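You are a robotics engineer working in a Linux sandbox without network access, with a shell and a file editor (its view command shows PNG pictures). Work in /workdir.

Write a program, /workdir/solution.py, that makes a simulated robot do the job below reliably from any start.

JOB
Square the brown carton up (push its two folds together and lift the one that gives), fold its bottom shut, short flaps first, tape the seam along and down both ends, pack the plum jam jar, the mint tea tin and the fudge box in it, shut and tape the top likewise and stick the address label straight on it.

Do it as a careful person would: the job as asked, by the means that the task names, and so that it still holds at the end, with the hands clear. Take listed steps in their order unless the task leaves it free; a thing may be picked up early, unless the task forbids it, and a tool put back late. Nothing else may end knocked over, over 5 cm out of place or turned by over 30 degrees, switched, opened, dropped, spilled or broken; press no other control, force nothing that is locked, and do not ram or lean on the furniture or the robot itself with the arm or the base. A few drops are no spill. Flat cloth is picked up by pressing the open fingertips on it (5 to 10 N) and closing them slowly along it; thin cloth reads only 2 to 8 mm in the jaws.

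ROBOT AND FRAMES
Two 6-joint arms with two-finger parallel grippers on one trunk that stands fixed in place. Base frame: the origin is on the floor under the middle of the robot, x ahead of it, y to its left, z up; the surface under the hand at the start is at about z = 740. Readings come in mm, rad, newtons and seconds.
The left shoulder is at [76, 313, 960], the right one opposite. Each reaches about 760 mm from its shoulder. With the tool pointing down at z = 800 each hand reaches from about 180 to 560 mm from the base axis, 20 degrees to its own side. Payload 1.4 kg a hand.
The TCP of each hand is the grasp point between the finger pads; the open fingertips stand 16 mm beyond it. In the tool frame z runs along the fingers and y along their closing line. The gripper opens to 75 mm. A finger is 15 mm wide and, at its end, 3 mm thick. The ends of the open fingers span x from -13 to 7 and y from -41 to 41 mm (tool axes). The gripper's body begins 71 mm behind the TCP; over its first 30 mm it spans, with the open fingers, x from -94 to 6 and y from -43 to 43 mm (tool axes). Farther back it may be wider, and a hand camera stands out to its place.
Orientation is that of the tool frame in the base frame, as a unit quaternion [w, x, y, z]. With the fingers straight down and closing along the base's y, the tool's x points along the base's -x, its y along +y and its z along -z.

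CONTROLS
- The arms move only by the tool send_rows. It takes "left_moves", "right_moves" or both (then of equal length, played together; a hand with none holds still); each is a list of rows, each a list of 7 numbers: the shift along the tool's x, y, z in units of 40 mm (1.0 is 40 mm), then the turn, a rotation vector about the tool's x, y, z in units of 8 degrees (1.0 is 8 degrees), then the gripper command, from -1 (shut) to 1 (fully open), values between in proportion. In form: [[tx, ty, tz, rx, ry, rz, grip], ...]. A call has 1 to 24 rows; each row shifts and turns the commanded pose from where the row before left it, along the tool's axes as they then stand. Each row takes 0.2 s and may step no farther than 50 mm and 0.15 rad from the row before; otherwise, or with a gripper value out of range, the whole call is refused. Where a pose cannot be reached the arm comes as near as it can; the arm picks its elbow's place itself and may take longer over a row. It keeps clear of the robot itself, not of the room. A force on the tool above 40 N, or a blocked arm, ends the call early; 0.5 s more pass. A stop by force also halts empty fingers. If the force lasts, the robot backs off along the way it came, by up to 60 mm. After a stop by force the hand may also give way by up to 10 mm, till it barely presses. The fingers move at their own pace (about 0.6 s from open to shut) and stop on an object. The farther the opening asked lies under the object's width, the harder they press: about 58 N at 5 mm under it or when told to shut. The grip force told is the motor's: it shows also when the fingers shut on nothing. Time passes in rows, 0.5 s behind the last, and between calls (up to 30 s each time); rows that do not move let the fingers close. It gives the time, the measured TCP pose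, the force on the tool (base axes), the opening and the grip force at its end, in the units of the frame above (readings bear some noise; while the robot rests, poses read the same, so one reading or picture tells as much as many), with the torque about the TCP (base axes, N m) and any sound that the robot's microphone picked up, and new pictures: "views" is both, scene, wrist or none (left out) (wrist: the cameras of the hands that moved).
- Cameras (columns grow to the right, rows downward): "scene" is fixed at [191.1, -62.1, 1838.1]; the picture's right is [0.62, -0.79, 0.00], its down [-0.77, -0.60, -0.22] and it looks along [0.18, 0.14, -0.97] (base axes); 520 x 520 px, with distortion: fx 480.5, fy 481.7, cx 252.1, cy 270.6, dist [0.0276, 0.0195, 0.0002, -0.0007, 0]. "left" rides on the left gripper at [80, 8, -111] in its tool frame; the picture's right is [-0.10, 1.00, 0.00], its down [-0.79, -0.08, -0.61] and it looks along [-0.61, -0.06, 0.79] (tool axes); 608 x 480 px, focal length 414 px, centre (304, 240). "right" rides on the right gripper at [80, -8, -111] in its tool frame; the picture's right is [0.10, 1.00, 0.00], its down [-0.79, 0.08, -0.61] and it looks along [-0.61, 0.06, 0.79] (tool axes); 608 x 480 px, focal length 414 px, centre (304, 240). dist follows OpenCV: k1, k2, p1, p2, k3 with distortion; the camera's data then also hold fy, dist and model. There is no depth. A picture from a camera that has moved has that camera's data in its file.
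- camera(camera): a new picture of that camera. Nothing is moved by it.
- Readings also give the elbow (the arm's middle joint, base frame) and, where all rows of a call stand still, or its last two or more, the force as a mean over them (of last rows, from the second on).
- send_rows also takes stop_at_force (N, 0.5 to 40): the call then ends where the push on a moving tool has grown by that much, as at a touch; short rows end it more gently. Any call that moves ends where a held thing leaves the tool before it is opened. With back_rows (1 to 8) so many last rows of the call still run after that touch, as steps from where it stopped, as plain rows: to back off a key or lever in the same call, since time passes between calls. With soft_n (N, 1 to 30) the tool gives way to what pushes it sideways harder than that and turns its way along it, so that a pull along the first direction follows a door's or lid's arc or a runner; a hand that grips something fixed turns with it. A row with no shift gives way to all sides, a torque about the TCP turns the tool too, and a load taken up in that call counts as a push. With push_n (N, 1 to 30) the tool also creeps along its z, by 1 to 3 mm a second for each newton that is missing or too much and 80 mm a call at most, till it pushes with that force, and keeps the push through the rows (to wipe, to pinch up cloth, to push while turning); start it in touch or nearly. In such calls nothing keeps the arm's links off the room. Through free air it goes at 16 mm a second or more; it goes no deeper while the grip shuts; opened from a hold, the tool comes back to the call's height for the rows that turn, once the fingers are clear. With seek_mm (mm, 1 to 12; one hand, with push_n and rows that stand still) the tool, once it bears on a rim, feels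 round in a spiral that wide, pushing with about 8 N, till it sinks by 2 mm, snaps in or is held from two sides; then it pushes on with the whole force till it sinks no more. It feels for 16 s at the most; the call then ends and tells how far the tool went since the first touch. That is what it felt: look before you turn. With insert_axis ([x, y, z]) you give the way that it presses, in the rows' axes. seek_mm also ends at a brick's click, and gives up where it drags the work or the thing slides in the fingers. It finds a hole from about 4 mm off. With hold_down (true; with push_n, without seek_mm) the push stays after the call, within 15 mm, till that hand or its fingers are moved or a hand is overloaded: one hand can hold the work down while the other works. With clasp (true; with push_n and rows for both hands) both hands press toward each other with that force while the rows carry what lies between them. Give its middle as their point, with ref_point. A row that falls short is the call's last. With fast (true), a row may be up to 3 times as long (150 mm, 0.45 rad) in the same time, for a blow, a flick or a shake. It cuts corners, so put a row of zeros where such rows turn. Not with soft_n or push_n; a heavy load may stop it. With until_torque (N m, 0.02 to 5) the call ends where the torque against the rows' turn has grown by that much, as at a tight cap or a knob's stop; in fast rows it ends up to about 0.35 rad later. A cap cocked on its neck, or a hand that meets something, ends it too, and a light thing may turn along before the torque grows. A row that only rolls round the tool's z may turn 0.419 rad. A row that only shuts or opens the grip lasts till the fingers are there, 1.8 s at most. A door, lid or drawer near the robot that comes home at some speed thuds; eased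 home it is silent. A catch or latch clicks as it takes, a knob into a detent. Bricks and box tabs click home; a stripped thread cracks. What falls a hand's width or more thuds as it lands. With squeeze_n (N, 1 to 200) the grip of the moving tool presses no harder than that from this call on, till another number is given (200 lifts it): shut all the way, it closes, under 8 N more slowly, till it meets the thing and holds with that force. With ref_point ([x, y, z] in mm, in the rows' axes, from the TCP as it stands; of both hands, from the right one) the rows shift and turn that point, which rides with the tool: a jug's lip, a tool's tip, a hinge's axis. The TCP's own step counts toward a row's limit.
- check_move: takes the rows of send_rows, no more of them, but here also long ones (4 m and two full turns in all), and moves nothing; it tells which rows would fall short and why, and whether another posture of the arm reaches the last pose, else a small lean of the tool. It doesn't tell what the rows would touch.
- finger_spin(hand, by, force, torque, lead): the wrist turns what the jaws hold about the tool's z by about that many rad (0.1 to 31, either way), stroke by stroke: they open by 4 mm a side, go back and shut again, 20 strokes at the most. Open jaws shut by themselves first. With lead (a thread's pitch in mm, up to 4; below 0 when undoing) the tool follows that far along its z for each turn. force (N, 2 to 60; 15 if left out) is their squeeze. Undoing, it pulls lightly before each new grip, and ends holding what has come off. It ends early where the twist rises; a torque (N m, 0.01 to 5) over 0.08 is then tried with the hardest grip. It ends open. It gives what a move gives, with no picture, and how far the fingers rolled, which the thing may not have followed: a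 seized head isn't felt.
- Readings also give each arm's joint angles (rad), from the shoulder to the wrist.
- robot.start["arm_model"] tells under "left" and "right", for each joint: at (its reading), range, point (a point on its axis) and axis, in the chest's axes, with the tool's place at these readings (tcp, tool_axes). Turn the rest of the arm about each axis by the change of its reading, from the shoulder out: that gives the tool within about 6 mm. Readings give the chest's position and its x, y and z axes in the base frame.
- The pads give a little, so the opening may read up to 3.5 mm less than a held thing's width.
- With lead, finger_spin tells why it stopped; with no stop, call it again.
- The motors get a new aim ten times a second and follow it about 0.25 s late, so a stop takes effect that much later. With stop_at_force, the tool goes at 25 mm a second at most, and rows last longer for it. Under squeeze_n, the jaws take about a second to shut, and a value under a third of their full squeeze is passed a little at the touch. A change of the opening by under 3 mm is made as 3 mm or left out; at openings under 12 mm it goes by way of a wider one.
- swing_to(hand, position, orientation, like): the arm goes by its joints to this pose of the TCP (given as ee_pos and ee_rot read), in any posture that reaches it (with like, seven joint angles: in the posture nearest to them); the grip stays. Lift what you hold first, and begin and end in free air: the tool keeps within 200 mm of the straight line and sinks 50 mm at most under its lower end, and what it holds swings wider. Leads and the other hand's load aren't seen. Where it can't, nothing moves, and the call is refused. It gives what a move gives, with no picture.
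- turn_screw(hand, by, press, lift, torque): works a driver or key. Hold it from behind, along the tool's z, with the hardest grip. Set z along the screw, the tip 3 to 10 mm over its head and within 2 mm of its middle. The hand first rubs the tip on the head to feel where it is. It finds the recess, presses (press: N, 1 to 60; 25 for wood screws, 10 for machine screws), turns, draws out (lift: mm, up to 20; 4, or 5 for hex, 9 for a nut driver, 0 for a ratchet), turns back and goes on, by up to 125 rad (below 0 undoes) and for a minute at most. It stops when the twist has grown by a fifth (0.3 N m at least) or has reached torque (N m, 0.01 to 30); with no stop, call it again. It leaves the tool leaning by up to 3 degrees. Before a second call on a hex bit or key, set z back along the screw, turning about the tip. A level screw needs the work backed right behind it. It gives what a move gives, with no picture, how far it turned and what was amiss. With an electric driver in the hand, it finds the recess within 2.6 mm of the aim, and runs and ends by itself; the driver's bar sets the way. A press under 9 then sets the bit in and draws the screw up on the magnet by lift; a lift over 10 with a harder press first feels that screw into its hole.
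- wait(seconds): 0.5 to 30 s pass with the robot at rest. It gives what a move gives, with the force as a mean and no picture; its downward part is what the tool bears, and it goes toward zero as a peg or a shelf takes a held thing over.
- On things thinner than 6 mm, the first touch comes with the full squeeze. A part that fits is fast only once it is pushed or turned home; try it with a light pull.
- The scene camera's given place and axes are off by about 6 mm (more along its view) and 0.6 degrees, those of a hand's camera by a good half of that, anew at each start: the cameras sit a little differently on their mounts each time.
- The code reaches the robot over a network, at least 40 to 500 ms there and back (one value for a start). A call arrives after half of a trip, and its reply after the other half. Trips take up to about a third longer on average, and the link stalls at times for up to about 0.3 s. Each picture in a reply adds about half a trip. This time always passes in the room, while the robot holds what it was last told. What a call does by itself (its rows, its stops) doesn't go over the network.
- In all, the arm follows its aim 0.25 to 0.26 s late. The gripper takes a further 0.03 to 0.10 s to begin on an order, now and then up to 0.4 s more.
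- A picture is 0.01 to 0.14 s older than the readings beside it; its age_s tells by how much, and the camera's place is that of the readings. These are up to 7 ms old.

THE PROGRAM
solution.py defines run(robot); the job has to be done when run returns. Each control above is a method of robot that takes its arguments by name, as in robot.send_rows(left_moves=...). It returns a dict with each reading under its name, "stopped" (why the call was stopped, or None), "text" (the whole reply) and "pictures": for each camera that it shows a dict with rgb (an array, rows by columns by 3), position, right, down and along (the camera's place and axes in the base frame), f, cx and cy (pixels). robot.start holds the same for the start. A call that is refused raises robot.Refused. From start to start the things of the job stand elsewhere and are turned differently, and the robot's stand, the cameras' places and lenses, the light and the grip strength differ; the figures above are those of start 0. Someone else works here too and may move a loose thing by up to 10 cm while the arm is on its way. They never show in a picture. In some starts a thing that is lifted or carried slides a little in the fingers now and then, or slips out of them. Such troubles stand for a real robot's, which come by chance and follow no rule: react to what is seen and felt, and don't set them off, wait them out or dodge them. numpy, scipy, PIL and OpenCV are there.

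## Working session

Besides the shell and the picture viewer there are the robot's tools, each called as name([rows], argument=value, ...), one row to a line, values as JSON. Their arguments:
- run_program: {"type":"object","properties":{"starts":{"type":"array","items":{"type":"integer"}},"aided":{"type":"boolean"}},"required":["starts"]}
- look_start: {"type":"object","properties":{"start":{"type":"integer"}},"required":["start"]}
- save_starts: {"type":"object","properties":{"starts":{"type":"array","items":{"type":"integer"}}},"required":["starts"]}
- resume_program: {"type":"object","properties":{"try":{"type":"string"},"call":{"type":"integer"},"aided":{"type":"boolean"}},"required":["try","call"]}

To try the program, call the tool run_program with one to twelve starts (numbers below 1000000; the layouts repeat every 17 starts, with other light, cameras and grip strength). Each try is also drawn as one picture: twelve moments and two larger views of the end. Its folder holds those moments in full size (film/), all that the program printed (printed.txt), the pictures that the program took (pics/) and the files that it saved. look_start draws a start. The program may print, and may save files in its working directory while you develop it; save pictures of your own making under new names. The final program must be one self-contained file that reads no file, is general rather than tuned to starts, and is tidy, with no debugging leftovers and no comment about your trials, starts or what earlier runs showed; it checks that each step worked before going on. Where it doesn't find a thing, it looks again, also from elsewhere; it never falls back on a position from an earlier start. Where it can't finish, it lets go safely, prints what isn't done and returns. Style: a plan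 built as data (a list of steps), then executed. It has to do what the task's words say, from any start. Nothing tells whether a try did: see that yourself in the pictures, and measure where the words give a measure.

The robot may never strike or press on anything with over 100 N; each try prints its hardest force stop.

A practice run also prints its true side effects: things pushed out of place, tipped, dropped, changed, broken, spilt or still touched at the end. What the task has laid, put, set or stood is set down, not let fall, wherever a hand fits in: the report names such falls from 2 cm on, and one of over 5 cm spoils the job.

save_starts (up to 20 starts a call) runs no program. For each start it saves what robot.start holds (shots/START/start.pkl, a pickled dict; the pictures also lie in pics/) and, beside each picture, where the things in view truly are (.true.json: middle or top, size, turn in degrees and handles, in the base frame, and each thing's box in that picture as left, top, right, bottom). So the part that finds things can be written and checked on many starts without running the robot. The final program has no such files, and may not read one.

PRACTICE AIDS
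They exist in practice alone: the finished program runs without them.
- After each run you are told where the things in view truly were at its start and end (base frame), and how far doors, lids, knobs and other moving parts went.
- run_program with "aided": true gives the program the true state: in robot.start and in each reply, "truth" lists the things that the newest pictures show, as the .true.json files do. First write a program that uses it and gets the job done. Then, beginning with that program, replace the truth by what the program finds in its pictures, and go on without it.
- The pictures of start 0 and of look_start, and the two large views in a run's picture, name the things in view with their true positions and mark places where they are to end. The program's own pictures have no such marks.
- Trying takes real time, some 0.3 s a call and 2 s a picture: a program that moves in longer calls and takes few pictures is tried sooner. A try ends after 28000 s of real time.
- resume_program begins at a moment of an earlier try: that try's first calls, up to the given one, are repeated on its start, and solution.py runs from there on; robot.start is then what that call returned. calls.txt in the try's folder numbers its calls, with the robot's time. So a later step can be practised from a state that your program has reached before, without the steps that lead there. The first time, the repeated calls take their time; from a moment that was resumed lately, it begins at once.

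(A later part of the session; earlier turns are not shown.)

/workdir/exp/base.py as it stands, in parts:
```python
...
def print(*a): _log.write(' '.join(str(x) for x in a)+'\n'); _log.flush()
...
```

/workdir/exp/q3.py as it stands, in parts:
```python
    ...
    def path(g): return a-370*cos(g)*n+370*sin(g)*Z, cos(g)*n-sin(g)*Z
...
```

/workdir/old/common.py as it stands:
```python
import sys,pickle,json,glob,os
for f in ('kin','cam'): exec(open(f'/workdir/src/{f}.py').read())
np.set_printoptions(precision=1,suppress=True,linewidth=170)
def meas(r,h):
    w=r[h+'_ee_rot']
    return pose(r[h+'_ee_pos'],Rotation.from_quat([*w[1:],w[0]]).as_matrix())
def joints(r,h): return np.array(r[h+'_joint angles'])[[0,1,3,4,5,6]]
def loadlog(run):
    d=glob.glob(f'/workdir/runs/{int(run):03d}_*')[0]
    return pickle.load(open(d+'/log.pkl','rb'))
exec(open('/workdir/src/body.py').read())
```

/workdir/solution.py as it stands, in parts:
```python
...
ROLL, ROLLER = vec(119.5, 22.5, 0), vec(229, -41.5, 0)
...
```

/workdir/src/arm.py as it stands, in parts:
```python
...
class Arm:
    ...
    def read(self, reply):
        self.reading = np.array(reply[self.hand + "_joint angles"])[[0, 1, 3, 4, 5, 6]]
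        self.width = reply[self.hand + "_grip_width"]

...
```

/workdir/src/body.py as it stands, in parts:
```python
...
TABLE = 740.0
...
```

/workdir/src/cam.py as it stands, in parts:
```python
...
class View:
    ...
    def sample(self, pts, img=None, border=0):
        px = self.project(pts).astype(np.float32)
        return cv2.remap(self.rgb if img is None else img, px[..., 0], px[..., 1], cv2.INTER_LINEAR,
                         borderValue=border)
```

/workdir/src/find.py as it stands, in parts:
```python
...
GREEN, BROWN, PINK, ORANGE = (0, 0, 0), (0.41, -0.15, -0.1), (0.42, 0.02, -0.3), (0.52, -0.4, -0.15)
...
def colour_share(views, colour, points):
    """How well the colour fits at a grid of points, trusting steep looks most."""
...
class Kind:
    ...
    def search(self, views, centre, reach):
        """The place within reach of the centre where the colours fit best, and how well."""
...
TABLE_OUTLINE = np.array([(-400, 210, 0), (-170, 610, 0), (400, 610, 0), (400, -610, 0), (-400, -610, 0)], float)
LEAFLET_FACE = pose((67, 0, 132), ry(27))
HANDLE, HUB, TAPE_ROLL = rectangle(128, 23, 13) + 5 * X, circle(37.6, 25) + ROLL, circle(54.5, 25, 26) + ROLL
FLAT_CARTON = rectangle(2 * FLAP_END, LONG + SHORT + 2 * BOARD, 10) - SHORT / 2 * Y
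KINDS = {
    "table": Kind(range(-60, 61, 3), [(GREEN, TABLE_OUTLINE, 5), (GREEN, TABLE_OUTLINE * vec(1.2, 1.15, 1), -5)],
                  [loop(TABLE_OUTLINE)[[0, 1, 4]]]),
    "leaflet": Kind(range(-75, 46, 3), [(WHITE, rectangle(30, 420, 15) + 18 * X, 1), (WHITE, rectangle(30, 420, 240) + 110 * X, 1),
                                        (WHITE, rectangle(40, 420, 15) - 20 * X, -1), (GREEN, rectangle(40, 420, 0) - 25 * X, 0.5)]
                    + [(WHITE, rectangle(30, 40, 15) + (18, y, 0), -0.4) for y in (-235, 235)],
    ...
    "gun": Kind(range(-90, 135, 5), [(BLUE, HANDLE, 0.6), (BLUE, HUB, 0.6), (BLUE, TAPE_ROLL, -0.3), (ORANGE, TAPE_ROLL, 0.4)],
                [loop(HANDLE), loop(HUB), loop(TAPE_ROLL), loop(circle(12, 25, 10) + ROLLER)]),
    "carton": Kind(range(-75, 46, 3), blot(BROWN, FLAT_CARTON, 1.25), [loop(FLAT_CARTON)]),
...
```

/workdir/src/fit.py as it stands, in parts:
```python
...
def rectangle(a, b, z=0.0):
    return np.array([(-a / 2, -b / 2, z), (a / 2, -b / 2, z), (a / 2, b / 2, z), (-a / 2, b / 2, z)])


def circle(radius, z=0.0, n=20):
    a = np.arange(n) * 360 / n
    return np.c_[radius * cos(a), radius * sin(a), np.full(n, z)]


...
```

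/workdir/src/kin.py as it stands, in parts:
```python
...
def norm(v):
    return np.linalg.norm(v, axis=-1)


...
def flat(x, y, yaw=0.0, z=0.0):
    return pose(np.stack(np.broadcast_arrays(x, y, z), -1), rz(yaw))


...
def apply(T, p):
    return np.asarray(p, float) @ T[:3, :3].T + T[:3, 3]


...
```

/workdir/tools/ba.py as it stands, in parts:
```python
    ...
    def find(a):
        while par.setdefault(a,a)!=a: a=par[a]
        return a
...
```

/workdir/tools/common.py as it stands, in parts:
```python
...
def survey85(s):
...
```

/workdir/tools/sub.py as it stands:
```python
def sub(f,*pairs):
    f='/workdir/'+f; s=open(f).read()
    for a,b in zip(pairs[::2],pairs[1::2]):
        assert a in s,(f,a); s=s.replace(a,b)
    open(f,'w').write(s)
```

```bash
cd /workdir && cat src/turn.py src/tape.py src/pack.py src/label.py
```

```text
# ---------------------------------------------------------------- turning the carton

CLAMP_DIP = 0.19  # fingers that point down more steeply slide on a wall
CLAMP_OPENING, CLAMP_FORCE, CARTON_WEIGHT, SLIDING_FRICTION = 50.0, 7.0, 1.5, 0.3


def upright(place, shut_below=False):
    """The frame of a carton that stands at place (x, y, yaw), on its open flaps or on its shut end."""
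    return flat(*place, TABLE + (HALF_DEPTH[0] + BOARD if shut_below else FLAP_END))


def corners(carton):
    return np.vstack([apply(b.T, grid((-1, 1), (-1, 1), (-1, 1)).T * b.half) for b in carton.shapes()])


def tumbling(carton, goal, lifts):
    """The carton on its way to the goal, its lowest corner that high over the table."""
    way = [Carton(blend(carton.T, goal, s), carton.shear, carton.flaps) for s in np.linspace(0, 1, len(lifts))]
    for c, lift in zip(way, lifts):
        c.T = shifted(c.T, (TABLE + lift - corners(c)[:, 2].min()) * Z)
    return way


def plan_standing_up(job, carton, place):
    way = tumbling(carton, upright(place), (0, 5, 15, 20, 20, 15, 0))
    for c in way[1:]:
        job.need_room(c.shapes(), 10)
    job.need_table(*corners(way[-1]))
    along, slant, side, first, last = grid((-35, 0, 35), range(-60, 61, 10), (0, 180), (-8, -16, -24), (-8, 0, 8, 14))
    cost = abs(along) / 100 + abs(slant) / 120 + abs(first) / 40 + abs(last) / 20
    grasp = pinches(along, slant, side)
    bends = np.outer((1, 0.6, 0.2, 0, 0, 0, 0), first) + np.outer((0, 0, 0, 0, 0.3, 0.7, 1), last)
    poses = [c.frames()[6] @ turned(rx(-b)) @ grasp for c, b in zip(way, bends)]
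    poses[0] = pose((way[0].frames()[6] @ grasp)[:, :3, 3], poses[0][:, :3, :3])
    paths = np.stack([poses[0] @ pose(-60 * Z), *poses, poses[-1] @ pose(-60 * Z)], 1)
    walls = [c.shapes(but=(6,)) for c in (way[0], *way, way[-1])]
    return job.best_of(lambda hand: (hand, job.best(hand, paths, 40, cost, also=walls, but=("arm", "carton"))), zip(HANDS))


def stand_up(job, place):
    """Pinch the upper long flap of the bottom and stand the carton on its other end."""
    hand, path = plan_standing_up(job, job.carton, place)
    job.park(OTHER[hand])
    job.travel(hand, path[0], 40)
    job.ease(**{hand: path[1]})
    job.grasp(hand, 1, 7, "the flap", path[0])
    job.move(step=14, turn=4, hold=1, **{hand: path[2:-1]})
    job.release(hand, 30, path[-1])


def plan_clamping(job, carton, goal, level, lift):
    """Both hands' ways as they clamp the long walls: one with open fingers turns the carton, the other is its pivot."""
    way = tumbling(carton, goal, lift * vec(0, 0.7, 1, 1, 1, 0.7, 0))
    for c in way[1:]:
        job.need_room(c.shapes(), 10)
    job.need_table(*(corners(way[-1]) * 0.7 + goal[:3, 3] * 0.3))
    stages, off = [way[0], *way, way[-1]], np.outer(np.r_[35, np.zeros(len(way)), 35], Z)
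    shares, walls = np.r_[0, np.linspace(0, 1, len(way)), 1], [c.shapes() for c in stages]

    def faces(hand):
        out = -SIDE[hand] * np.sign(carton.T[1, 1]) * Y
        return np.array([c.T for c in stages]) @ pose(out * (SHORT / 2 + BOARD) + level * Z, axes_zx(out, X))

    def driving(hand):
        spin, *keys = grid(range(0, 360, 15), *[(-40, -26, -14, -7, 0, 7, 14, 26, 40)] * 3)
        tilts = np.array(keys).T @ [np.interp(shares, (0, 0.5, 1), k) for k in np.eye(3)]
        paths = faces(hand) @ touch_at(off, Z, rz(spin)[:, None] @ ry(tilts) @ FINGERS_DOWN)
        cost = np.abs(tilts).max(1) / 90 + np.ptp(tilts, axis=1) / 120 + 30 * np.maximum(-paths[..., 2, 2].min(1) - CLAMP_DIP, 0)
        return job.best(hand, paths[cost < 4], CLAMP_OPENING, cost[cost < 4], also=walls, but=("arm", "carton"))

    def pivoting(hand):
        F = faces(hand)
        slant, dip, roll = grid(range(-48, 49, 6), (0, 5, 8, 11), range(-180, 180, 20))
        R = down(bearing(-F[:, :3, 2].mean(0)) + slant, 90 - dip, roll)
        paths = touch_at((F @ pose(off))[:, :3, 3], F[:, :3, 2], R[:, None])
        return job.best(hand, paths, 0, abs(slant) / 70 + dip / 60, also=walls, but=("arm", "carton"))

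    def plan(driver):
        pivot = pivoting(OTHER[driver])
        return way[-1], driver, {driver: driving(driver), OTHER[driver]: pivot}

    return job.best_of(plan, zip(HANDS))


def clamp_and_carry(job, carton, driver, paths, drag):
    """Clamp the carton between the hands and lead it along the paths against a force of drag."""
    job.reach({h: P[0] for h, P in paths.items()}, {driver: CLAMP_OPENING, OTHER[driver]: 0})
    job.ease(**{h: blend(P[1], P[0], 0.15) for h, P in paths.items()})
    inward = {h: unit(carried(paths[OTHER[h]], TIP) - carried(paths[h], TIP)) for h in HANDS}
    pressing = {h: loaded(h, P, CLAMP_FORCE * inward[h]) for h, P in paths.items()}
    leading = {h: loaded(h, P, CLAMP_FORCE * inward[h] + drag / 2) for h, P in paths.items()}
    job.move(step=6, hold=1, **{h: [paths[h][1], pressing[h][1]] for h in HANDS})
    job.move(step=12, turn=4, hold=1, **{h: [*leading[h][1:-1], shifted(pressing[h][-2], -4 * Z)] for h in HANDS})
    job.move(step=8, **{h: paths[h][-2:] for h in HANDS})
    job.expect(carton)


def plan_setting_down(job, carton, places):
    """From its end, the carton goes on to stand on its taped bottom."""
    options = [(flat(*place) @ turned(ry(180)), level) for place in places for level in (-34, -40)]
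    return job.best_of(lambda goal, level: plan_clamping(job, carton, goal, level, 14), options, 3)


def turn_on_end(job, places):
    def plan(x, y, yaw, level):
        first = plan_clamping(job, job.carton, flat(x, y, yaw) @ turned(ry(90)), level, 14)
        plan_setting_down(job, first[0], places[:3])
        return first

    options = nearest(grid(range(440, 521, 20), range(-20, 61, 20), (-20, -10, 0), (-20, -34)).T, (480, 40, -10, -20))
    clamp_and_carry(job, *job.best_of(plan, options[:40], 3), CARTON_WEIGHT * Z)


def turn_open_end_up(job, places):
    carton, driver, paths = plan_setting_down(job, job.carton, places)
    clamp_and_carry(job, Carton(carton.T @ turned(ry(180)), 90, np.roll(carton.flaps, 4)), driver, paths, CARTON_WEIGHT * Z)


def shift_carton(job, places, weight):
    """Slide the upright carton to the first of the places where it can be brought."""
    options = [(flat(*place), level) for place in places for level in (34, 20)]
    carton, driver, paths = job.best_of(lambda goal, level: plan_clamping(job, job.carton, goal, level, 0), options, 2)
    way = carton.T[:3, 3] - job.carton.T[:3, 3]
    clamp_and_carry(job, carton, driver, paths, SLIDING_FRICTION * weight * way / max(norm(way), 10))

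# ---------------------------------------------------------------- taping

# The roller's way: along the seam, over it, the handle's slope, and the push along the seam and upward.
# It goes round the corners through the air, where under pressure the soft arm would throw it off.
UP_FIRST_END = np.array([(-151, -44, 78, 0, 0), (-136, -44, 78, 0, 0), (-128, -43, 78, 6.7, 0), (-128, -17, 78, 6.7, 0.7),
                         (-136, -11, 78, 0.3, 0.5)])
ONTO_TOP = np.array([(-138, 15, 78, 0, 0.5), (-107, 15, 78, 0.7, 0.3), (-105, 11, 78, 1, 0), (-103, 11, 78, 1.2, -6.2),
                     (-64, 11, 78, 1, -6.2)])
ALONG_TOP = np.array([(5, 11, 60, 0.8, -6), (70, 12, 42, 0.8, -6)])
OFF_TOP = np.array([(86, 12, 34, 0.8, -5), (100, 12, 34, 0.6, -3.5), (101, 14, 34, 0.5, 0), (134, 16, 34, 0.5, 0),
                    (134, -17, 34, 0, -0.7), (122, -17, 34, 0, -0.7)])
DOWN_LAST_END = np.array([(122, -19, 34, -5.6, -1.2), (122, -46, 34, -5.6, -1.8)])
CUT = np.array([(122, -49, 46, -5.6, -1.5), (122, -51, 60, -5.6, -1.5), (125, -51, 60, 0, -0.5), (145, -48, 60, 0, 0)])


def seam_of(carton):
    """The frame on the shut flaps whose x runs along the seam, the way the tape is drawn: towards the robot."""
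    T = carton.T @ pose((HALF_DEPTH[0] + BOARD) * Z)
    return T if T[:2, 0] @ (T[:2, 3] - arm_base("right")[:2] * (1, 0.5)) < 0 else T @ turned(rz(180))


def gun_way(job, seam, keys):
    """The right hand's poses for a stretch of the roller's way, and the aims that give its push."""
    poses = gun_at(seam, *keys.T[:3]) @ inv(job.gun_in_hand)
    pushes = keys[:, 3:] @ seam[:3, (0, 2)].T
    return poses, loaded("right", poses, pushes, apply(job.gun_in_hand, ROLLER))


def gun_bulk(job, seam, *stretches):
    poses = np.vstack(gun_way(job, seam, np.vstack(stretches)))
    return body("right", ik("right", poses), 22, placed(job.gun_in_hand, GUN_BALLS)).reshape(-1, 4)


def plan_hold_shut(job, carton):
    """The left hand's way down onto both long flaps, a fingertip on each."""
    seam = seam_of(carton)
    along, lean, tilt, side = grid(range(30, 81, 10), range(-40, 61, 10), (-8, 0, 8), (0, 180))
    R = seam[:3, :3] @ rx(tilt) @ ry(lean) @ rz(side) @ FINGERS_DOWN
    paths = shifted(touch_at(apply(seam, along[:, None] * X), Z, R)[:, None], np.outer((110, 62, 0), Z))
    cost = abs(tilt) / 16 + np.maximum(give("left", paths[:, 2], Z) - 4, 0) / 3 + along / 150
    return job.best("left", paths, 66, cost, want=25, other=gun_bulk(job, seam, UP_FIRST_END[:3:2], ONTO_TOP[::4]), but=("carton",))


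def plan_steadying(job, carton):
    """The left hand's way down onto the taped top, behind the gun."""
    seam = seam_of(carton)
    along, n = grid(range(-80, 21, 20), np.flatnonzero(LEAN <= 60))
    R = ATTITUDES[n.astype(int)]
    paths = shifted(touch_at(apply(seam, along[:, None] * X), Z, R)[:, None], np.outer((45, 0), Z))
    cost = np.maximum(give("left", paths[:, 1], Z) - 5, 0) / 2 + along / 300 + 0.3
    return job.best("left", paths, 0, cost, want=25, touching=("carton",),
                    other=gun_bulk(job, seam, ALONG_TOP[1:], OFF_TOP[3:4], DOWN_LAST_END[1:], CUT[1:2]))


def plan_taping(job, carton):
    poses, aims = gun_way(job, seam_of(carton), np.vstack([UP_FIRST_END, ONTO_TOP, ALONG_TOP, OFF_TOP, DOWN_LAST_END, CUT]))
    job.best("right", poses[None], 22, want=25, but=("arm", "carton", "gun"), load=placed(job.gun_in_hand, GUN_BALLS))
    job.best("right", aims[None], 22, but=("arm", *job.things), want=1e-3, load=NOTHING)
    return plan_hold_shut(job, carton), plan_steadying(job, carton)


def tape_seam(job):
    """Run the gun up one end, along the seam and down the other end, while the left hand holds the carton."""
    seam = seam_of(job.carton)
    hold, steady = plan_taping(job, job.carton)

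    def roll(keys):
        job.move(step=7, turn=4, hold=1, right=gun_way(job, seam, keys)[1])
        G = job.arms["right"].pose @ job.gun_in_hand
        print(job.robot.n,keys[-1],'at',apply(inv(seam),apply(G,ROLLER)),'F',job.arms["right"].effort(apply(job.gun_in_hand,ROLLER))@seam[:3,:3])

    def brace(T, push):
        job.move(step=6, left=loaded("left", T, push * seam[:3, 0] - 13 * Z))

    job.travel("left", hold[0], 72)
    job.ease(left=hold[1])
    job.move(step=7, hold=1, opening=30, ramp=True, left=loaded("left", hold[2], -12 * Z))
    start = gun_way(job, seam, UP_FIRST_END)[0][0]
    job.travel("right", shifted(start, -18 * seam[:3, 0]))
    job.ease(right=start)
    job.arms["right"].weigh()
    true_gun_in_hand(job)
    held = job.arms["left"].pose
    brace(held, -3)
    roll(UP_FIRST_END)
    brace(held, 0)
    roll(ONTO_TOP)
    job.move(step=10, left=shifted(held, 50 * Z))
    job.carton = folded(job.carton, {0: 90, 2: 90})
    job.things["carton"] = job.carton.shapes()
    job.park("left")
    roll(ALONG_TOP)
    job.travel("left", steady[0], 0)
    job.move(step=8, left=steady[1])
    brace(steady[1], 1.5)
    roll(OFF_TOP)
    roll(DOWN_LAST_END)
    roll(CUT)
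    job.move(step=10, left=[loaded("left", steady[1], -3 * Z), steady[0]])

# ---------------------------------------------------------------- packing

FLOOR = TABLE + 8
# Ways down into the carton: the height over the floor, how far ahead of the spot, and how far tipped back.
# The hand barely fits, and its camera has to pass the near flap's edge with room to spare.
LENGTHWISE_IN = np.array([(205, 24, 15), (130, 24, 15), (95, 21, 13), (62, 10, 6), (35, 2, 0), (0, 0, 0)])
INTO_CORNER = np.array([(205, -12, 0), (150, -12, 0), (100, -8, 0), (55, 0, 0), (25, 0, 0), (0, 0, 0)])


class Goods:
    """A thing to pack; its frame is in the middle of its foot. Its spot leaves the near flap room to swing in."""

    def __init__(self, name, size, squeeze, weight, spot, way, grips):
        self.name, self.size, self.squeeze, self.weight = name, vec(*size), squeeze, weight
        self.spot, self.way, self.round = vec(*spot), way, size[0] == size[1]
        self.grasps = [pose((along, 0, size[2] - depth), down(0, lean)) @ pose(-TOE) for lean, along, depth in grips]
        self.T = self.grasp = None

    def shape(self, T):
        return (Cylinder if self.round else Box)(T @ pose(self.size[2] / 2 * Z), self.size)

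    def balls(self):
        x, y, height = self.size / 2 - 8
        rim = circle(y, 0, 8) if self.round else grid(np.linspace(-x, x, 4), (-y, y), (0,)).T
        return np.c_[np.vstack([rim, rim + (2 * height + 8) * Z]), np.full(2 * len(rim), 8)]


def goods_to_pack():
    slanting = [(lean, 0, 24) for lean in range(45, 61, 5)]
    return [Goods("fudge box", (100, 45, 40), 22, 1.6, (3, 0), LENGTHWISE_IN, ((15, 20, 28), (20, 28, 28), (24, 34, 28))),
            Goods("plum jam jar", (54, 54, 68), 35, 2.4, (81, 44), INTO_CORNER, slanting),
            Goods("mint tea tin", (51, 51, 70), 22, 1.2, (82, -40), INTO_CORNER, slanting)]


def picking(grasps):
    """Hand poses before a grasp, at it and with the thing lifted."""
    return np.stack([shifted(grasps @ pose(-25 * Z), 35 * Z), grasps, shifted(grasps, 40 * Z)], -3)


def plan_pick(job, goods, grasp):
    heading, = grid(range(0, 360, 10) if goods.round else (0, 180))
    paths = picking(goods.T @ turned(rz(heading)) @ grasp)
    return job.best("left", paths, OPEN, want=20, but=("arm", goods.name), touching=("table", "tray"))


def plan_put_in(job, goods, carton, grasp):
    """The hand's way down into the carton, leaning away from the wall that the spot is next to."""
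    heights, ahead, tipped = goods.way.T
    aside = np.sign(goods.spot[1])
    yaw, tilt = grid(range(0, 17, 4), range(4, 15, 2)) * abs(aside)
    spots = np.c_[goods.spot[0] + ahead, goods.spot[1] * np.interp(heights, (55, 150), (1, 0.85)), heights + FLOOR - carton.T[2, 3]]
    spots = spots + np.outer(sin(tilt), goods.size[1] / 2 * Z)[:, None]
    paths = carton.T @ pose(spots, (rz(aside * yaw) @ rx(aside * tilt))[:, None] @ ry(-tipped)) @ grasp
    walls = [Box(b.T, 2 * b.half - (0, 4, 0)) for b in carton.shapes()]
    return job.best("left", paths, goods.size[1] + 7, tilt / 20 + yaw / 80, want=9, but=("arm", "carton", goods.name),
                    avoid=[walls] * len(heights), load=NOTHING)


def plan_packing(job, goods, carton):
    def plan(grasp):
        plan_put_in(job, goods, carton, grasp)
        return grasp, plan_pick(job, goods, grasp)

    return job.best_of(plan, zip(goods.grasps))


def pick_up(job, goods, grasp, path):
    arm = job.arms["left"]
    job.park("right")
    job.travel("left", path[0], OPEN)
    job.ease(left=path[1])
    job.grasp("left", goods.size[1] - 6, goods.size[1] + 9, "the " + goods.name, path[0], goods.squeeze)
    del job.things[goods.name]
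    goods.grasp = grasp
    arm.load, arm.weight = placed(inv(grasp), goods.balls()), (goods.weight, apply(inv(grasp), goods.size[2] / 2 * Z))
    job.move(step=12, hold=1, left=path[2])


def put_in(job, goods):
    arm = job.arms["left"]
    path = plan_put_in(job, goods, job.carton, goods.grasp)
    print('#', goods.name, 'lean %.0f' % np.degrees(np.arccos(-goods.grasp[2, 2])), 'room', job.room('left', ik('left', path), goods.size[1] + 7, but=('arm', goods.name)), margin(ik('left', path)).round(2).tolist())
    job.travel("left", path[0])
    job.ease(left=path[1])
    for k, (T, slack) in enumerate(zip([*path[2:-1], shifted(path[-1], -5 * Z)], (10, 10, 10, 20))):
        job.move(step=8, hold=1, left=T)
        goodshow(job, goods)
        if arm.pose[2, 3] - T[2, 3] > slack:
            job.move(step=12, left=path[k + 1::-1])
            raise Failed(f"the {goods.name} met something on its way into the carton")
    goods.T, goods.grasp = job.carton.T @ pose((*goods.spot, FLOOR - job.carton.T[2, 3])), None
    job.things[goods.name] = [goods.shape(goods.T)]
    job.release("left", goods.size[1] + 7, *path[-2::-1])


def pack(job, goods):
    if goods.grasp is None:
        pick_up(job, goods, *plan_packing(job, goods, job.carton))
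    put_in(job, goods)

# ---------------------------------------------------------------- the address label

# The label's frame: origin in the middle of the edge that overhangs the feeder, x along the label.
LABEL, LABEL_LEVEL, LABEL_ASIDE = vec(114, 76), TABLE + 75, 24.0
LABEL_PINCH, LABEL_DROOP = 15.0, 12.0
LABEL_BALLS = np.array([(x, 0, z, 14) for x in (-28, 22) for z in (35, 65, 100)], float)


def plan_peeling(job, label, side):
    dip = np.arange(25.0, 56, 5)
    spots = np.array([(-35, 0, 24), (LABEL_PINCH, 0, 3), (LABEL_PINCH, 0, 40), (LABEL_PINCH + 10, 0, 125)])
    paths = label @ tip_at(spots, down(0, 90 - dip, side)[:, None])
    return job.best("right", paths, 34, abs(dip - 30) / 25, but=("arm", "label"), touching=("feeder",))


def plan_laying(job, carton, side):
    """The label's far edge touches first and sticks; then the fingers swing down round it."""
    def plan(aside):
        far = seam_of(carton) @ flat(-LABEL[0] / 2, aside, 180)
        dip = np.arange(30.0, 46, 5)
        slopes = np.outer(dip + LABEL_DROOP, (1, 1, 0.7, 0.45, 0.25, 0.12, 0.12, 0.12))
        spots = (LABEL[0] - LABEL_PINCH) * np.stack([-cos(slopes), 0 * slopes, sin(slopes)], -1)
        spots += [45 * Z, 8 * Z, *np.zeros((4, 3)), (-22, 0, 3), (-50, 0, 25)]
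        paths = far @ tip_at(spots, down(0, 90 - dip, side)[:, None])
        return far, job.best("right", paths, 10, abs(dip - 35) / 30, want=8, but=("arm", "label"), touching=("carton",), load=NOTHING)

    return job.best_of(plan, zip((LABEL_ASIDE, -LABEL_ASIDE)))


def peel_label(job):
    def plan(side):
        plan_laying(job, job.carton, side)
        return side, plan_peeling(job, job.label, side)

    side, path = job.best_of(plan, zip((90, -90)))
    job.park("left")
    job.travel("right", path[0], 34)
    job.ease(right=path[1])
    job.grasp("right", -1, 3, "the label", path[0])
    job.move(step=8, hold=1, right=path[2:])
    job.things.pop("label")
    job.arms["right"].load, job.label_side = LABEL_BALLS, side


def lay_label(job):
    far, path = plan_laying(job, job.carton, job.label_side)
    job.travel("right", path[0])
    job.ease(right=path[1])
    job.move(step=6, hold=1, right=path[2:6])
    job.release("right", 10, *path[6:])
    job.label = far @ pose(-LABEL[0] * X)


def press_label(job):
    """Dab the label down from end to end; rubbing would drag the carton along."""
    def plan(hand):
        yaw, lean = grid(range(0, 360, 180), range(-50, 51, 10))
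        spots = apply(job.label, np.outer(np.linspace(LABEL[0] - 9, 9, 6), X))
        R = job.label[:3, :3] @ ry(lean) @ rz(yaw) @ FINGERS_DOWN
        paths = touch_at(spots, Z, R[:, None])
        return hand, job.best(hand, paths, 40, give(hand, paths[:, 0], Z) / 10, but=("arm",), touching=("carton",))

    hand, dabs = job.best_of(plan, zip(HANDS))
    job.park(OTHER[hand])
    job.travel(hand, shifted(dabs[0], 40 * Z), 40)
    way = [P for T in dabs for P in (shifted(T, 14 * Z), T, *[loaded(hand, T, -7 * Z)] * 3, T, shifted(T, 14 * Z))]
    job.move(step=12, **{hand: way + [shifted(dabs[-1], 50 * Z)]})
```

```bash
cd /workdir && cat src/flaps.py; ls exp; cat exp/k1.py exp/k3.py exp/l3.py; cat tools/b
```

```text
# ---------------------------------------------------------------- folding the flaps

FOLD_FORCE = np.array([(12.5, 9, 10.5), (8.5, 5.5, 3.8)] * 2)  # at 28, 55 and 85 degrees
FOLD_TO = vec(90, 104, 90, 104)
PUSH_RADIUS = vec(60, 56, 60, 56)
SPRING_BACK, SHUT = vec(14, 28, 42, 58), -5
STRADDLE, CREASE_DEPTH, CREASE_TO = 64.0, 34.0, 168.0
CATCH_ANGLE = 41.0  # from here on a long flap keeps the short ones down


def folded(carton, angles):
    """The carton with flaps at these angles; a short flap wedges it square as it goes in."""
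    flaps = carton.flaps.copy()
    flaps[list(angles)] = list(angles.values())
    slack = np.clip((80 - flaps[[1, 3]].max()) / max(80 - carton.flaps[[1, 3]].max(), 1), 0.3, 1)
    return Carton(carton.T, 90 + (carton.shear - 90) * slack, flaps)


def pinches(along, slant, side, depth=22):
    """Grasps of a flap, in its frame."""
    return pose(np.c_[along, 0 * along - BOARD / 2, 0 * along + FLAP - depth], ry(slant) @ rz(side) @ FINGERS_DOWN)


def finger_edges(opening):
    """Both ends of each edge of the fingers' front parts, one finger after the other."""
    end = np.array([(6.5, 0, 15.5), (6.5, 3, 15.5), (-5.5, 3, 15.5), (-5.5, 0, 15.5)]) + opening / 2 * Y
    root = np.array([(6.5, 0, -40), (6.5, 20, -40), (-57, 20, -40), (-57, 0, -40)]) + opening / 2 * Y
    edges = np.array([np.vstack([end, end]), np.vstack([np.roll(end, 1, 0), root])])
    return np.hstack([edges, edges * vec(1, -1, 1)])


def underside(R, opening, inward):
    """The fingers' lowest corner, and the height of their underside over it at every 2 mm inward from there."""
    edges = finger_edges(opening)
    toe = edges[0, (edges[0] @ R[:, 2, :, None])[..., 0].argmin(1)]
    a, b = (edges[:, None] - toe[:, None]) @ np.swapaxes(R, 1, 2)
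    share = (np.arange(0, 25, 2)[:, None, None] - a @ inward) / ((b - a) @ inward + 1e-9)
    return toe, np.where(abs(share - 0.5) <= 0.501, a[..., 2] + share * (b - a)[..., 2], 99).min(-1).T


def plan_fold(job, hand, opening, carton, k, places=(-30, 0, 30)):
    """A hand's way with a flap: it bears down on the flap's edge, so that the table holds the carton, then on its face."""
    start = carton.flaps[k]
    angles = np.r_[start, start, start + (FOLD_TO[k] - start) * np.linspace(0, 1, 10) ** 1.2, FOLD_TO[k] - SPRING_BACK]
    stages = [folded(carton, {k: a}) for a in angles]
    faces = np.array([c.frames()[4 + k] for c in stages])
    poses = tip_at(apply(faces[0], FLAP * Z), ATTITUDES)
    sink = give(hand, poses, Z) * FOLD_FORCE[k, 0]
    usable = (margin(ik(hand, poses)) > 0) & (sink < 90)
    attitudes = ATTITUDES[usable]
    toe, heights = underside(attitudes, opening, carton.frames()[k, :3, 1])
    slopes = np.minimum(np.degrees(np.arctan(np.diff(heights) / 2)), 90 - start)
    ledge = np.cumprod(slopes <= 40, 1)
    half = ledge.sum(1) // 2 * 2
    rating = (12 - half) / 6 + np.maximum((slopes * ledge).max(1) - 20, 0) / 20 + sink[usable] / 120
    tilt, along, n = grid((-20, 0, 20), places, np.flatnonzero((half >= 6) & (heights.min(1) > -0.1)))
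    n = n.astype(int)
    R = np.stack([from_rotvec(np.outer(tilt * np.clip(a / 90, 0, 1), faces[0, :3, 0])) @ attitudes[n] for a in angles], 1)
    over, under = half[n, None], heights[n, half[n] // 2, None]
    on_face = np.clip((np.maximum.accumulate(angles) - 74) / (FOLD_TO[k] - 78), 0, 1) if start < 66 else np.ones(len(angles))
    radius = (FLAP - over * sin(angles) - under * cos(angles)) * (1 - on_face) + PUSH_RADIUS[k] * on_face
    radius -= (np.maximum.accumulate(angles) - angles) / 8
    edges = np.linspace(*finger_edges(opening), 9).reshape(-1, 3)
    edges = (edges - toe[n, None])[:, None] @ (np.swapaxes(R, -1, -2) @ faces[:, :3, :3])
    stand_off = np.maximum(np.where(edges[..., 2] < FLAP - radius[..., None], edges[..., 1], 0).max(-1),
                           (over * cos(angles) - under * sin(angles)) * (1 - on_face))
    spots = np.stack(np.broadcast_arrays(along[:, None], -BOARD - stand_off, radius), -1)
    paths = faces @ pose(spots) @ turned(np.swapaxes(faces[:, :3, :3], 1, 2) @ R) @ pose(-toe[n, None])
    paths[:, :2] = shifted(paths[:, :2], np.outer((40, 8), Z))
    cost = rating[n] + abs(tilt) / 100 + abs(along) / 150 + stand_off[:, SHUT] / 12
    cost += np.sum(((stand_off < 0.5) & (angles < 68))[:, :SHUT], 1) / 2
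    avoid = [c.shapes(but=(4 + k,) if k % 2 else (4, 5, 6, 7) if a > 60 else (4 + k, 5, 7)) for c, a in zip(stages, angles)]
    return hand, opening, job.best(hand, paths, opening, cost, want=10, avoid=avoid, but=("arm", "carton")), angles


def plan_crease(job, hand, carton, k):
    """The jaws go down astride a short wall, the inner finger taking the flap along, and pinch the fold."""
    def plan(tilt):
        along, slant, side = grid(range(-48, 49, 8), range(-50, 51, 5), (0, 180))
        R = rx(-tilt) @ ry(slant) @ rz(side) @ FINGERS_DOWN
        across = rx(-tilt) @ Y
        inner = np.array([(0, 44, 85), (0, 44, 42), (0, 36, -26), CREASE_DEPTH * vec(0, sin(CREASE_TO), cos(CREASE_TO))])
        narrow = max(inner[-1] @ across, 6) + 2 * BOARD
        way = inner - np.outer((STRADDLE, STRADDLE, STRADDLE, narrow - 2 * BOARD), across) / 2
        paths = carton.frames()[k] @ tip_at(way + HALF_DEPTH[k] * Z + along[:, None, None] * X, R[:, None])
        cost = abs(along) / 150 + abs(slant) / 100 + abs(tilt) / 40
        avoid = [carton.shapes(but=(k, 4 + k))] * 4
        return hand, narrow, job.best(hand, paths, STRADDLE - 10, cost, want=18, avoid=avoid, but=("arm", "carton"))

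    return job.best_of(plan, zip(range(-8, 33, 8)))


def plan_hold_down(job, hand, carton, short, k, others):
    """A fingertip's way to press a half open short flap down and to leave it under long flap k."""
    angles = np.linspace(carton.flaps[short], 94, 4)[[0, 0, 0, 1, 2, 3, 3, 3]]
    faces = np.array([folded(carton, {short: a}).frames()[4 + short] for a in angles])
    along, n = grid((-36, -24, -12, 0, 12, 24, 36), np.flatnonzero(LEAN <= 60))
    R = ATTITUDES[n.astype(int), None]
    spots = carried(faces, np.c_[along, 0 * along - BOARD, 0 * along + 52]).swapaxes(0, 1)
    paths = touch_at(spots + np.outer((50, 8, 0, 0, 0, 0, 20, 35), Z), -faces[:, :3, 1], R)
    paths = paths @ pose(np.outer((25, 0, 0, 0, 0, 0, 10, 50), -Z))
    standing_by = carton.shapes(but=(4 + short,))
    coming = [folded(carton, {k: a}).shapes()[4 + k] for a in (30, 48, 65)] + [Balls(others)]
    return job.best(hand, paths, 0, abs(along) / 200, want=20, avoid=[standing_by] * 5 + [standing_by + coming] * 3,
                    also=[[folded(carton, {short: a}).shapes()[4 + short]] for a in angles], but=("arm", "carton"))


def plan_first_long_flap(job, carton, short):
    def plan(hand, opening, k):
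        away = np.sign(carton.frames()[k, :3, 0] @ carton.frames()[short, :3, 1])
        fold = plan_fold(job, hand, opening, folded(carton, {short: 90}), k, away * vec(30, 55, 75))
        others = body(hand, ik(hand, fold[2][:SHUT][fold[3][:SHUT] < CATCH_ANGLE + 20][::2]), opening).reshape(-1, 4)
        return k, plan_hold_down(job, OTHER[hand], carton, short, k, others), fold

    return job.best_of(plan, itertools.product(HANDS, (0, 30), (0, 2)))


def press_flap(job, k, hand, opening, path, angles, pause=None):
    """Press a flap shut, harder where it resists; pause is called when it has come to CATCH_ANGLE."""
    job.travel(hand, path[0], opening)
    job.ease(**{hand: path[1]})
    forces = np.interp(angles, (28, 55, 85), FOLD_FORCE[k]) * np.clip((angles - angles[0] + 8) / (angles[0] + 8), 0, 1)
    forces[SHUT + 1:] = forces[SHUT] * vec(0.5, 0.25, 0, 0)
    toe = finger_edges(opening)[0]
    toe = toe[apply(path[2], toe)[:, 2].argmin()]
    heights = carried(path[2:SHUT + 1], toe)[:, 2]
    first, middle = 2, max(np.abs(angles[:SHUT] - CATCH_ANGLE).argmin(), 2)
    for scale in (1, 1.2, 1.4):
        pressing = np.array([loaded(hand, T, -scale * force * Z) for T, force in zip(path, forces)])
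        job.move(step=7, hold=1, **{hand: pressing[first:middle + 1]})
        first, reached = middle, np.interp(-apply(job.arms[hand].pose, toe)[2], -heights, angles[2:SHUT + 1])
        print('   reached %.0f'%reached); relshow(job,hand,k,opening)
        if reached > CATCH_ANGLE - 10:
            break
    if pause:
        pause()
    job.move(step=6, hold=1, **{hand: pressing[middle + 1:SHUT + 1]})
    relshow(job,hand,k,opening)
    return [*pressing[SHUT + 1:], shifted(path[-1], 60 * Z)]


def fold_flap(job, k):
    fold = job.best_of(lambda *how: plan_fold(job, *how, job.carton, k), itertools.product(HANDS, (0, 30)))
    job.park(OTHER[fold[0]])
    job.move(step=12, **{fold[0]: press_flap(job, k, *fold)})


def fold_first_long_flap(job, short):
    """A short flap springs half open, so one hand holds it down until a long one has come over it."""
    k, hold, fold = plan_first_long_flap(job, job.carton, short)
    holder = OTHER[fold[0]]

    def let_go():
        job.move(step=14, **{holder: hold[-2:]})
        job.things["carton"] += folded(job.carton, {k: CATCH_ANGLE + 10}).shapes()[4 + k:5 + k]
        job.park(holder)

    job.park(fold[0])
    job.travel(holder, hold[0], 0)
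    job.ease(**{holder: hold[1]})
    job.move(step=7, hold=1, **{holder: [loaded(holder, T, -force * Z) for T, force in zip(hold[2:], (0, 1.3, 2.6, 4))]})
    relshow(job,holder,short,0)
    job.move(step=12, **{fold[0]: press_flap(job, k, *fold, let_go)})
    return k


def crease_flap(job, k):
    """A flap springs back by nearly half, so one that is pinched flat against its wall stays shut."""
    hand, narrow, path = job.best_of(lambda hand: plan_crease(job, hand, job.carton, k), zip(HANDS))
    job.park(OTHER[hand])
    job.travel(hand, path[0], STRADDLE)
    job.ease(**{hand: path[1]})
    job.move(step=8, hold=1, **{hand: loaded(hand, path[2], -2 * Z)})
    relshow(job,hand,k,STRADDLE)
    job.move(step=2, hold=1, opening=narrow, ramp=True, squeeze=200, **{hand: path[3]})
    relshow(job,hand,k,narrow)
    job.move(step=2.5, hold=1, opening=STRADDLE, ramp=True, **{hand: path[2]})
    relshow(job,hand,k,STRADDLE)
    job.move(step=14, **{hand: path[0]})
aid.py
base.py
c1.py
dev.py
e1.py
e2.py
e3.py
e4.py
e5.py
e6.py
e7.py
e8.py
e9.py
f1.py
g1.py
g2.py
k1.py
k2.py
k3.py
k4.py
l1.py
l2.py
l3.py
l4.py
p1.py
p2.py
p3.py
q1.py
q2.py
q3.py
q4.py
q5.py
q6.py
q7.py
s1.py
t1.py
t2.py
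t3.py
tapeaid.py
u1.py
u2.py
u3.py
v1.py
RESUME=('70','turned')
def flaps_(job,tag):
    for k in (3,1):
        job.worth=0; fold_flap(job,k); print('# fold',k,'%.1f'%job.worth); after(job,folded(job.carton,{k:55})); mark(job,f'{tag}flap{k}')
        if k==3: job.worth=0; crease_flap(job,k); print('# crease %.1f'%job.worth); after(job,folded(job.carton,{k:88})); mark(job,f'{tag}crease{k}')
    job.worth=0; k=fold_first_long_flap(job,1); print('# long',k,'%.1f'%job.worth); after(job,folded(job.carton,{k:48,1:87})); mark(job,tag+'long1')
    if job.carton.flaps[k]<35 or job.carton.flaps[1]<75: return
    job.worth=0; fold_flap(job,2-k); print('# long2 %.1f'%job.worth); after(job,folded(job.carton,{2-k:48})); mark(job,tag+'long2')
def main(job):
    c=job.carton; job.expect(Carton(c.T@turned(rz(180)),90,[1]*4+[90]*4))
    job.goods=goods_to_pack(); true_goods(job)
    for g in job.goods:
        pack(job,g); after(job,job.carton); true_goods(job); mark(job,g.name.split()[-1])
    for g in job.goods: del job.things[g.name]
    flaps_(job,'top')
RESUME=('76','toplong2')
def main(job):
    shift_carton(job,[(490,35,-18)],6.5); after(job,job.carton); true_goods(job); mark(job,'shifted')
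    for g in job.goods: job.things.pop(g.name,0)
    job.park('left'); job.gun=true_gun(job) if False else job.gun
    take_gun(job); mark(job,'gun2')
    tape_seam(job); after(job,job.carton); mark(job,'taped2')
    put_gun_down(job); job.gun=true_gun(job); shift_gun(job,job.gun_home); true_gun(job); mark(job,'gunhome')
RESUME=('77','gunhome')
def labshow(job):
    if DRY_(): return
    t=truth(job,'scene').get('address label') or truth(job,'left').get('address label'); a=job.arms['right']; S=seam_of(job.carton)@turned(rz(180))
    if t: print('  ',job.robot.n,'label',apply(inv(S),t['centre']),'yaw %.1f'%wrap(t['yaw']+90-bearing(S[:,0])),t['tilt'],t['foot_top_z'],'tip',apply(inv(S),a.tip),'F',a.effort(),'w',a.width)
def main(job):
    job.label=flat(485,-311,-6,815)@pose(-57*X); job.things['label']=job.things['feeder'][1:]; job.things['feeder']=job.things['feeder'][:1]
    peel_label(job); labshow(job); lay_label(job); labshow(job); press_label(job); labshow(job)
    job.look_at('right',apply(job.label,57*X),220,None,60)
    after(job,job.carton); mark(job,'labelled')
    shift_carton(job,[(410,20,15),(430,20,10),(430,20,0)],6.5); after(job,job.carton); job.park('right')
    S=seam_of(job.carton); yaw=bearing(-S[:,0])
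    job.look_at('left',apply(S,(-113,0,-40)),230,yaw-140,25)
    job.park('left')
    job.look_at('right',apply(S,(-113,0,-40)),230,yaw+140,25)
#!/bin/bash
cd /workdir; cat $(cat src/ORDER) exp/dev.py exp/aid.py exp/tapeaid.py $1 > solution.py; python3 tools/dry ${2:-4}
```

```bash
cd /workdir && python3 - <<'E'
import sys; sys.path.insert(0,'tools')
from sub import sub
sub('src/find.py','''HANDLE, HUB, TAPE_ROLL = rectangle(128, 23, 13) + 5 * X, circle(37.6, 25) + ROLL, circle(54.5, 25, 26) + ROLL''','''HANDLE, HUB, TAPE_ROLL = rectangle(128, 23, 42) + 5 * X, circle(37.6, 54) + ROLL, circle(54.5, 54, 26) + ROLL''','circle(12, 25, 10) + ROLLER','circle(12, 54, 10) + ROLLER')
E
cat > /tmp/ortho.py <<'E'
exec(open('/workdir/tools/common.py').read())
ims=[]
for s in map(int,sys.argv[1:]):
    d=survey85(s); V=d['views']+[d['scene']]
    ax=np.arange(0,1300,4.); ay=np.arange(800,-1000,-4.)
    g=np.stack(np.broadcast_arrays(ax[::-1,None],ay,TABLE),-1)
    sh=colour_share(V,GREEN,g); sc=d['scene'].sample(g)
    im=np.vstack([sc,np.dstack([sh*255]*3).astype(np.uint8)])
    p,_=KINDS['table'].search(V,(600,-100),400)
    P=apply(flat(*p),TABLE_OUTLINE)
    for off in (0,len(ax)): cv2.polylines(im,[np.c_[(800-P[:,1])/4,(1296-P[:,0])/4+off].astype(np.int32)],True,(255,0,0))
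    ims.append(im); print(s,p)
cv2.imwrite('/tmp/o.png',np.hstack(ims)[...,::-1])
E
python3 /tmp/ortho.py 1 12 3
```

```text
1 [580. 128. -60.]
12 [656. 180. -48.]
3 [612. -88.   0.]
```

View /tmp/o.png

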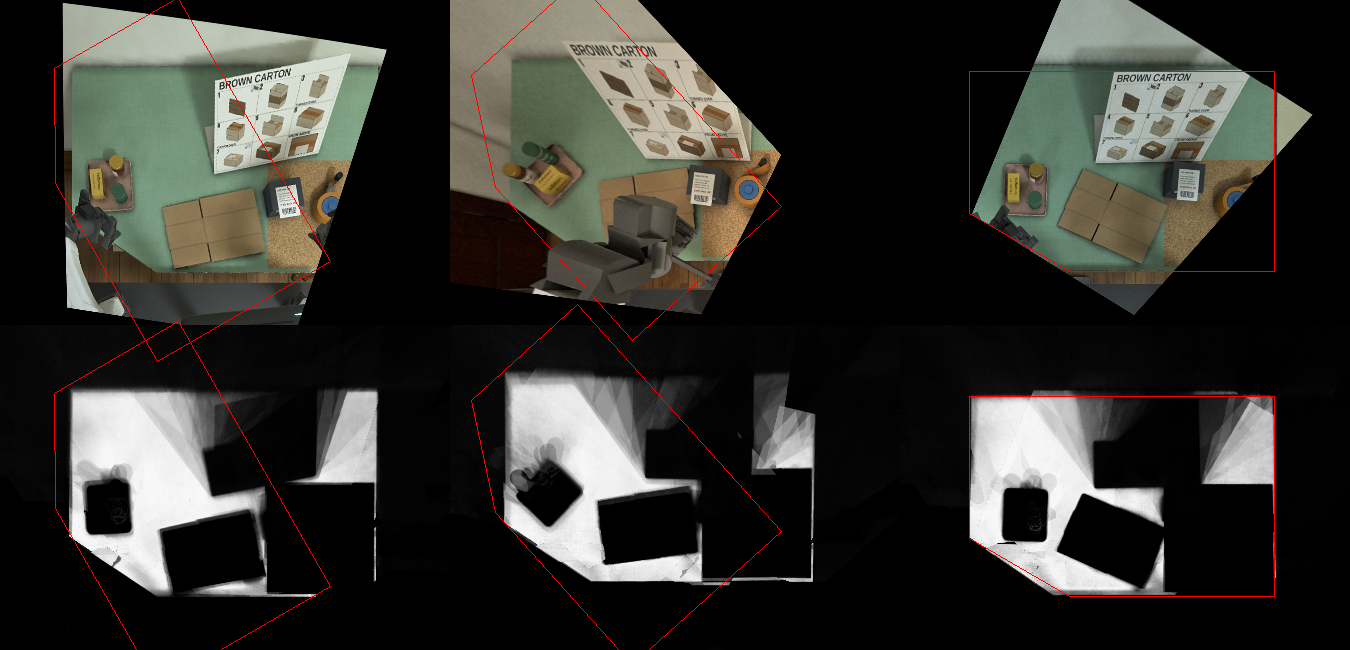

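```bash
cd /workdir && cat > /tmp/b.py <<'E'
exec(open('/workdir/tools/common.py').read())
for d in sorted(glob.glob('runs/*')):
    if not os.path.exists(d+'/log.pkl'): continue
    try: L=pickle.load(open(d+'/log.pkl','rb'))
    except Exception: continue
    last={}
    n=int(d[5:8])
    if n not in (85,) and n>20: continue
    for e in L:
        for x in e['r'].get('truth',[]):
            if x['name'] in('plum jam jar','mint tea tin','fudge box','blue tape gun','gift tray','label feeder')+(('brown carton',) if n==85 else ()):
                c=np.array(x['centre'],float)
                if x['name'] in last and norm(c-last[x['name']])>4: print(d,e['n'],x['name'],last[x['name']],c)
                last[x['name']]=c
E
python3 /tmp/b.py; ls runs | tail -12; ls runs/085_start1; cat exp/v1.py
```

```text
081_start10
082_start10
083_start10
084_start10
085_start0
085_start1
085_start12
085_start15
085_start2
085_start3
085_start6
085_start9
calls.txt
film
film.png
log.pkl
out.txt
pics
printed.txt
solution.py
state_pics.pkl
state_survey.pkl
trace.txt
def main(job):
    job.things["unexplored"] = UNEXPLORED
    for hand in HANDS: job.swing(hand, job.arms[hand].q)
    for hand in HANDS: job.park(hand)
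    job.scene=View(job.call('camera',camera='scene')['pictures']['scene']); job.parked=[job.arms[h].balls() for h in HANDS]
    job.views = [job.look_at(hand, vec(*target), *how) for hand, target, *how in SURVEY]
    job.t0={x['name']:x for x in job.robot.start['truth']}; job.t0.update(all_truth(job))
    mark(job,'pics')
    job.points = calibrate(job.views, job.arms)
    for h in HANDS: print(h,np.degrees(job.arms[h].offset),BASE_SHIFT[h])
    mark(job,'survey')Traceback (most recent call last):
  File "/tmp/b.py", line 10, in <module>
    for x in e['r'].get('truth',[]):
             ~^^^^^
TypeError: tuple indices must be integers or slices, not str
```

```bash
cd /workdir && sed -i "s/    for e in L:/    for e in L:\n        if not isinstance(e,dict) or 'r' not in e: continue/" /tmp/b.py && python3 /tmp/b.py | head -20; cat runs/085_start1/printed.txt | head; grep -il "someone\|moved by\|slip" runs/*/printed.txt runs/*/out.txt 2>/dev/null | head
```

```text
runs/004_start4 10 blue tape gun [ 351. -447.  769.] [ 349. -430.  769.]
runs/004_start4 11 blue tape gun [ 349. -430.  769.] [ 338. -427.  949.]
runs/004_start4 12 blue tape gun [ 338. -427.  949.] [344. -28. 936.]
runs/004_start4 14 blue tape gun [343. -29. 936.] [339. -32. 953.]
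```

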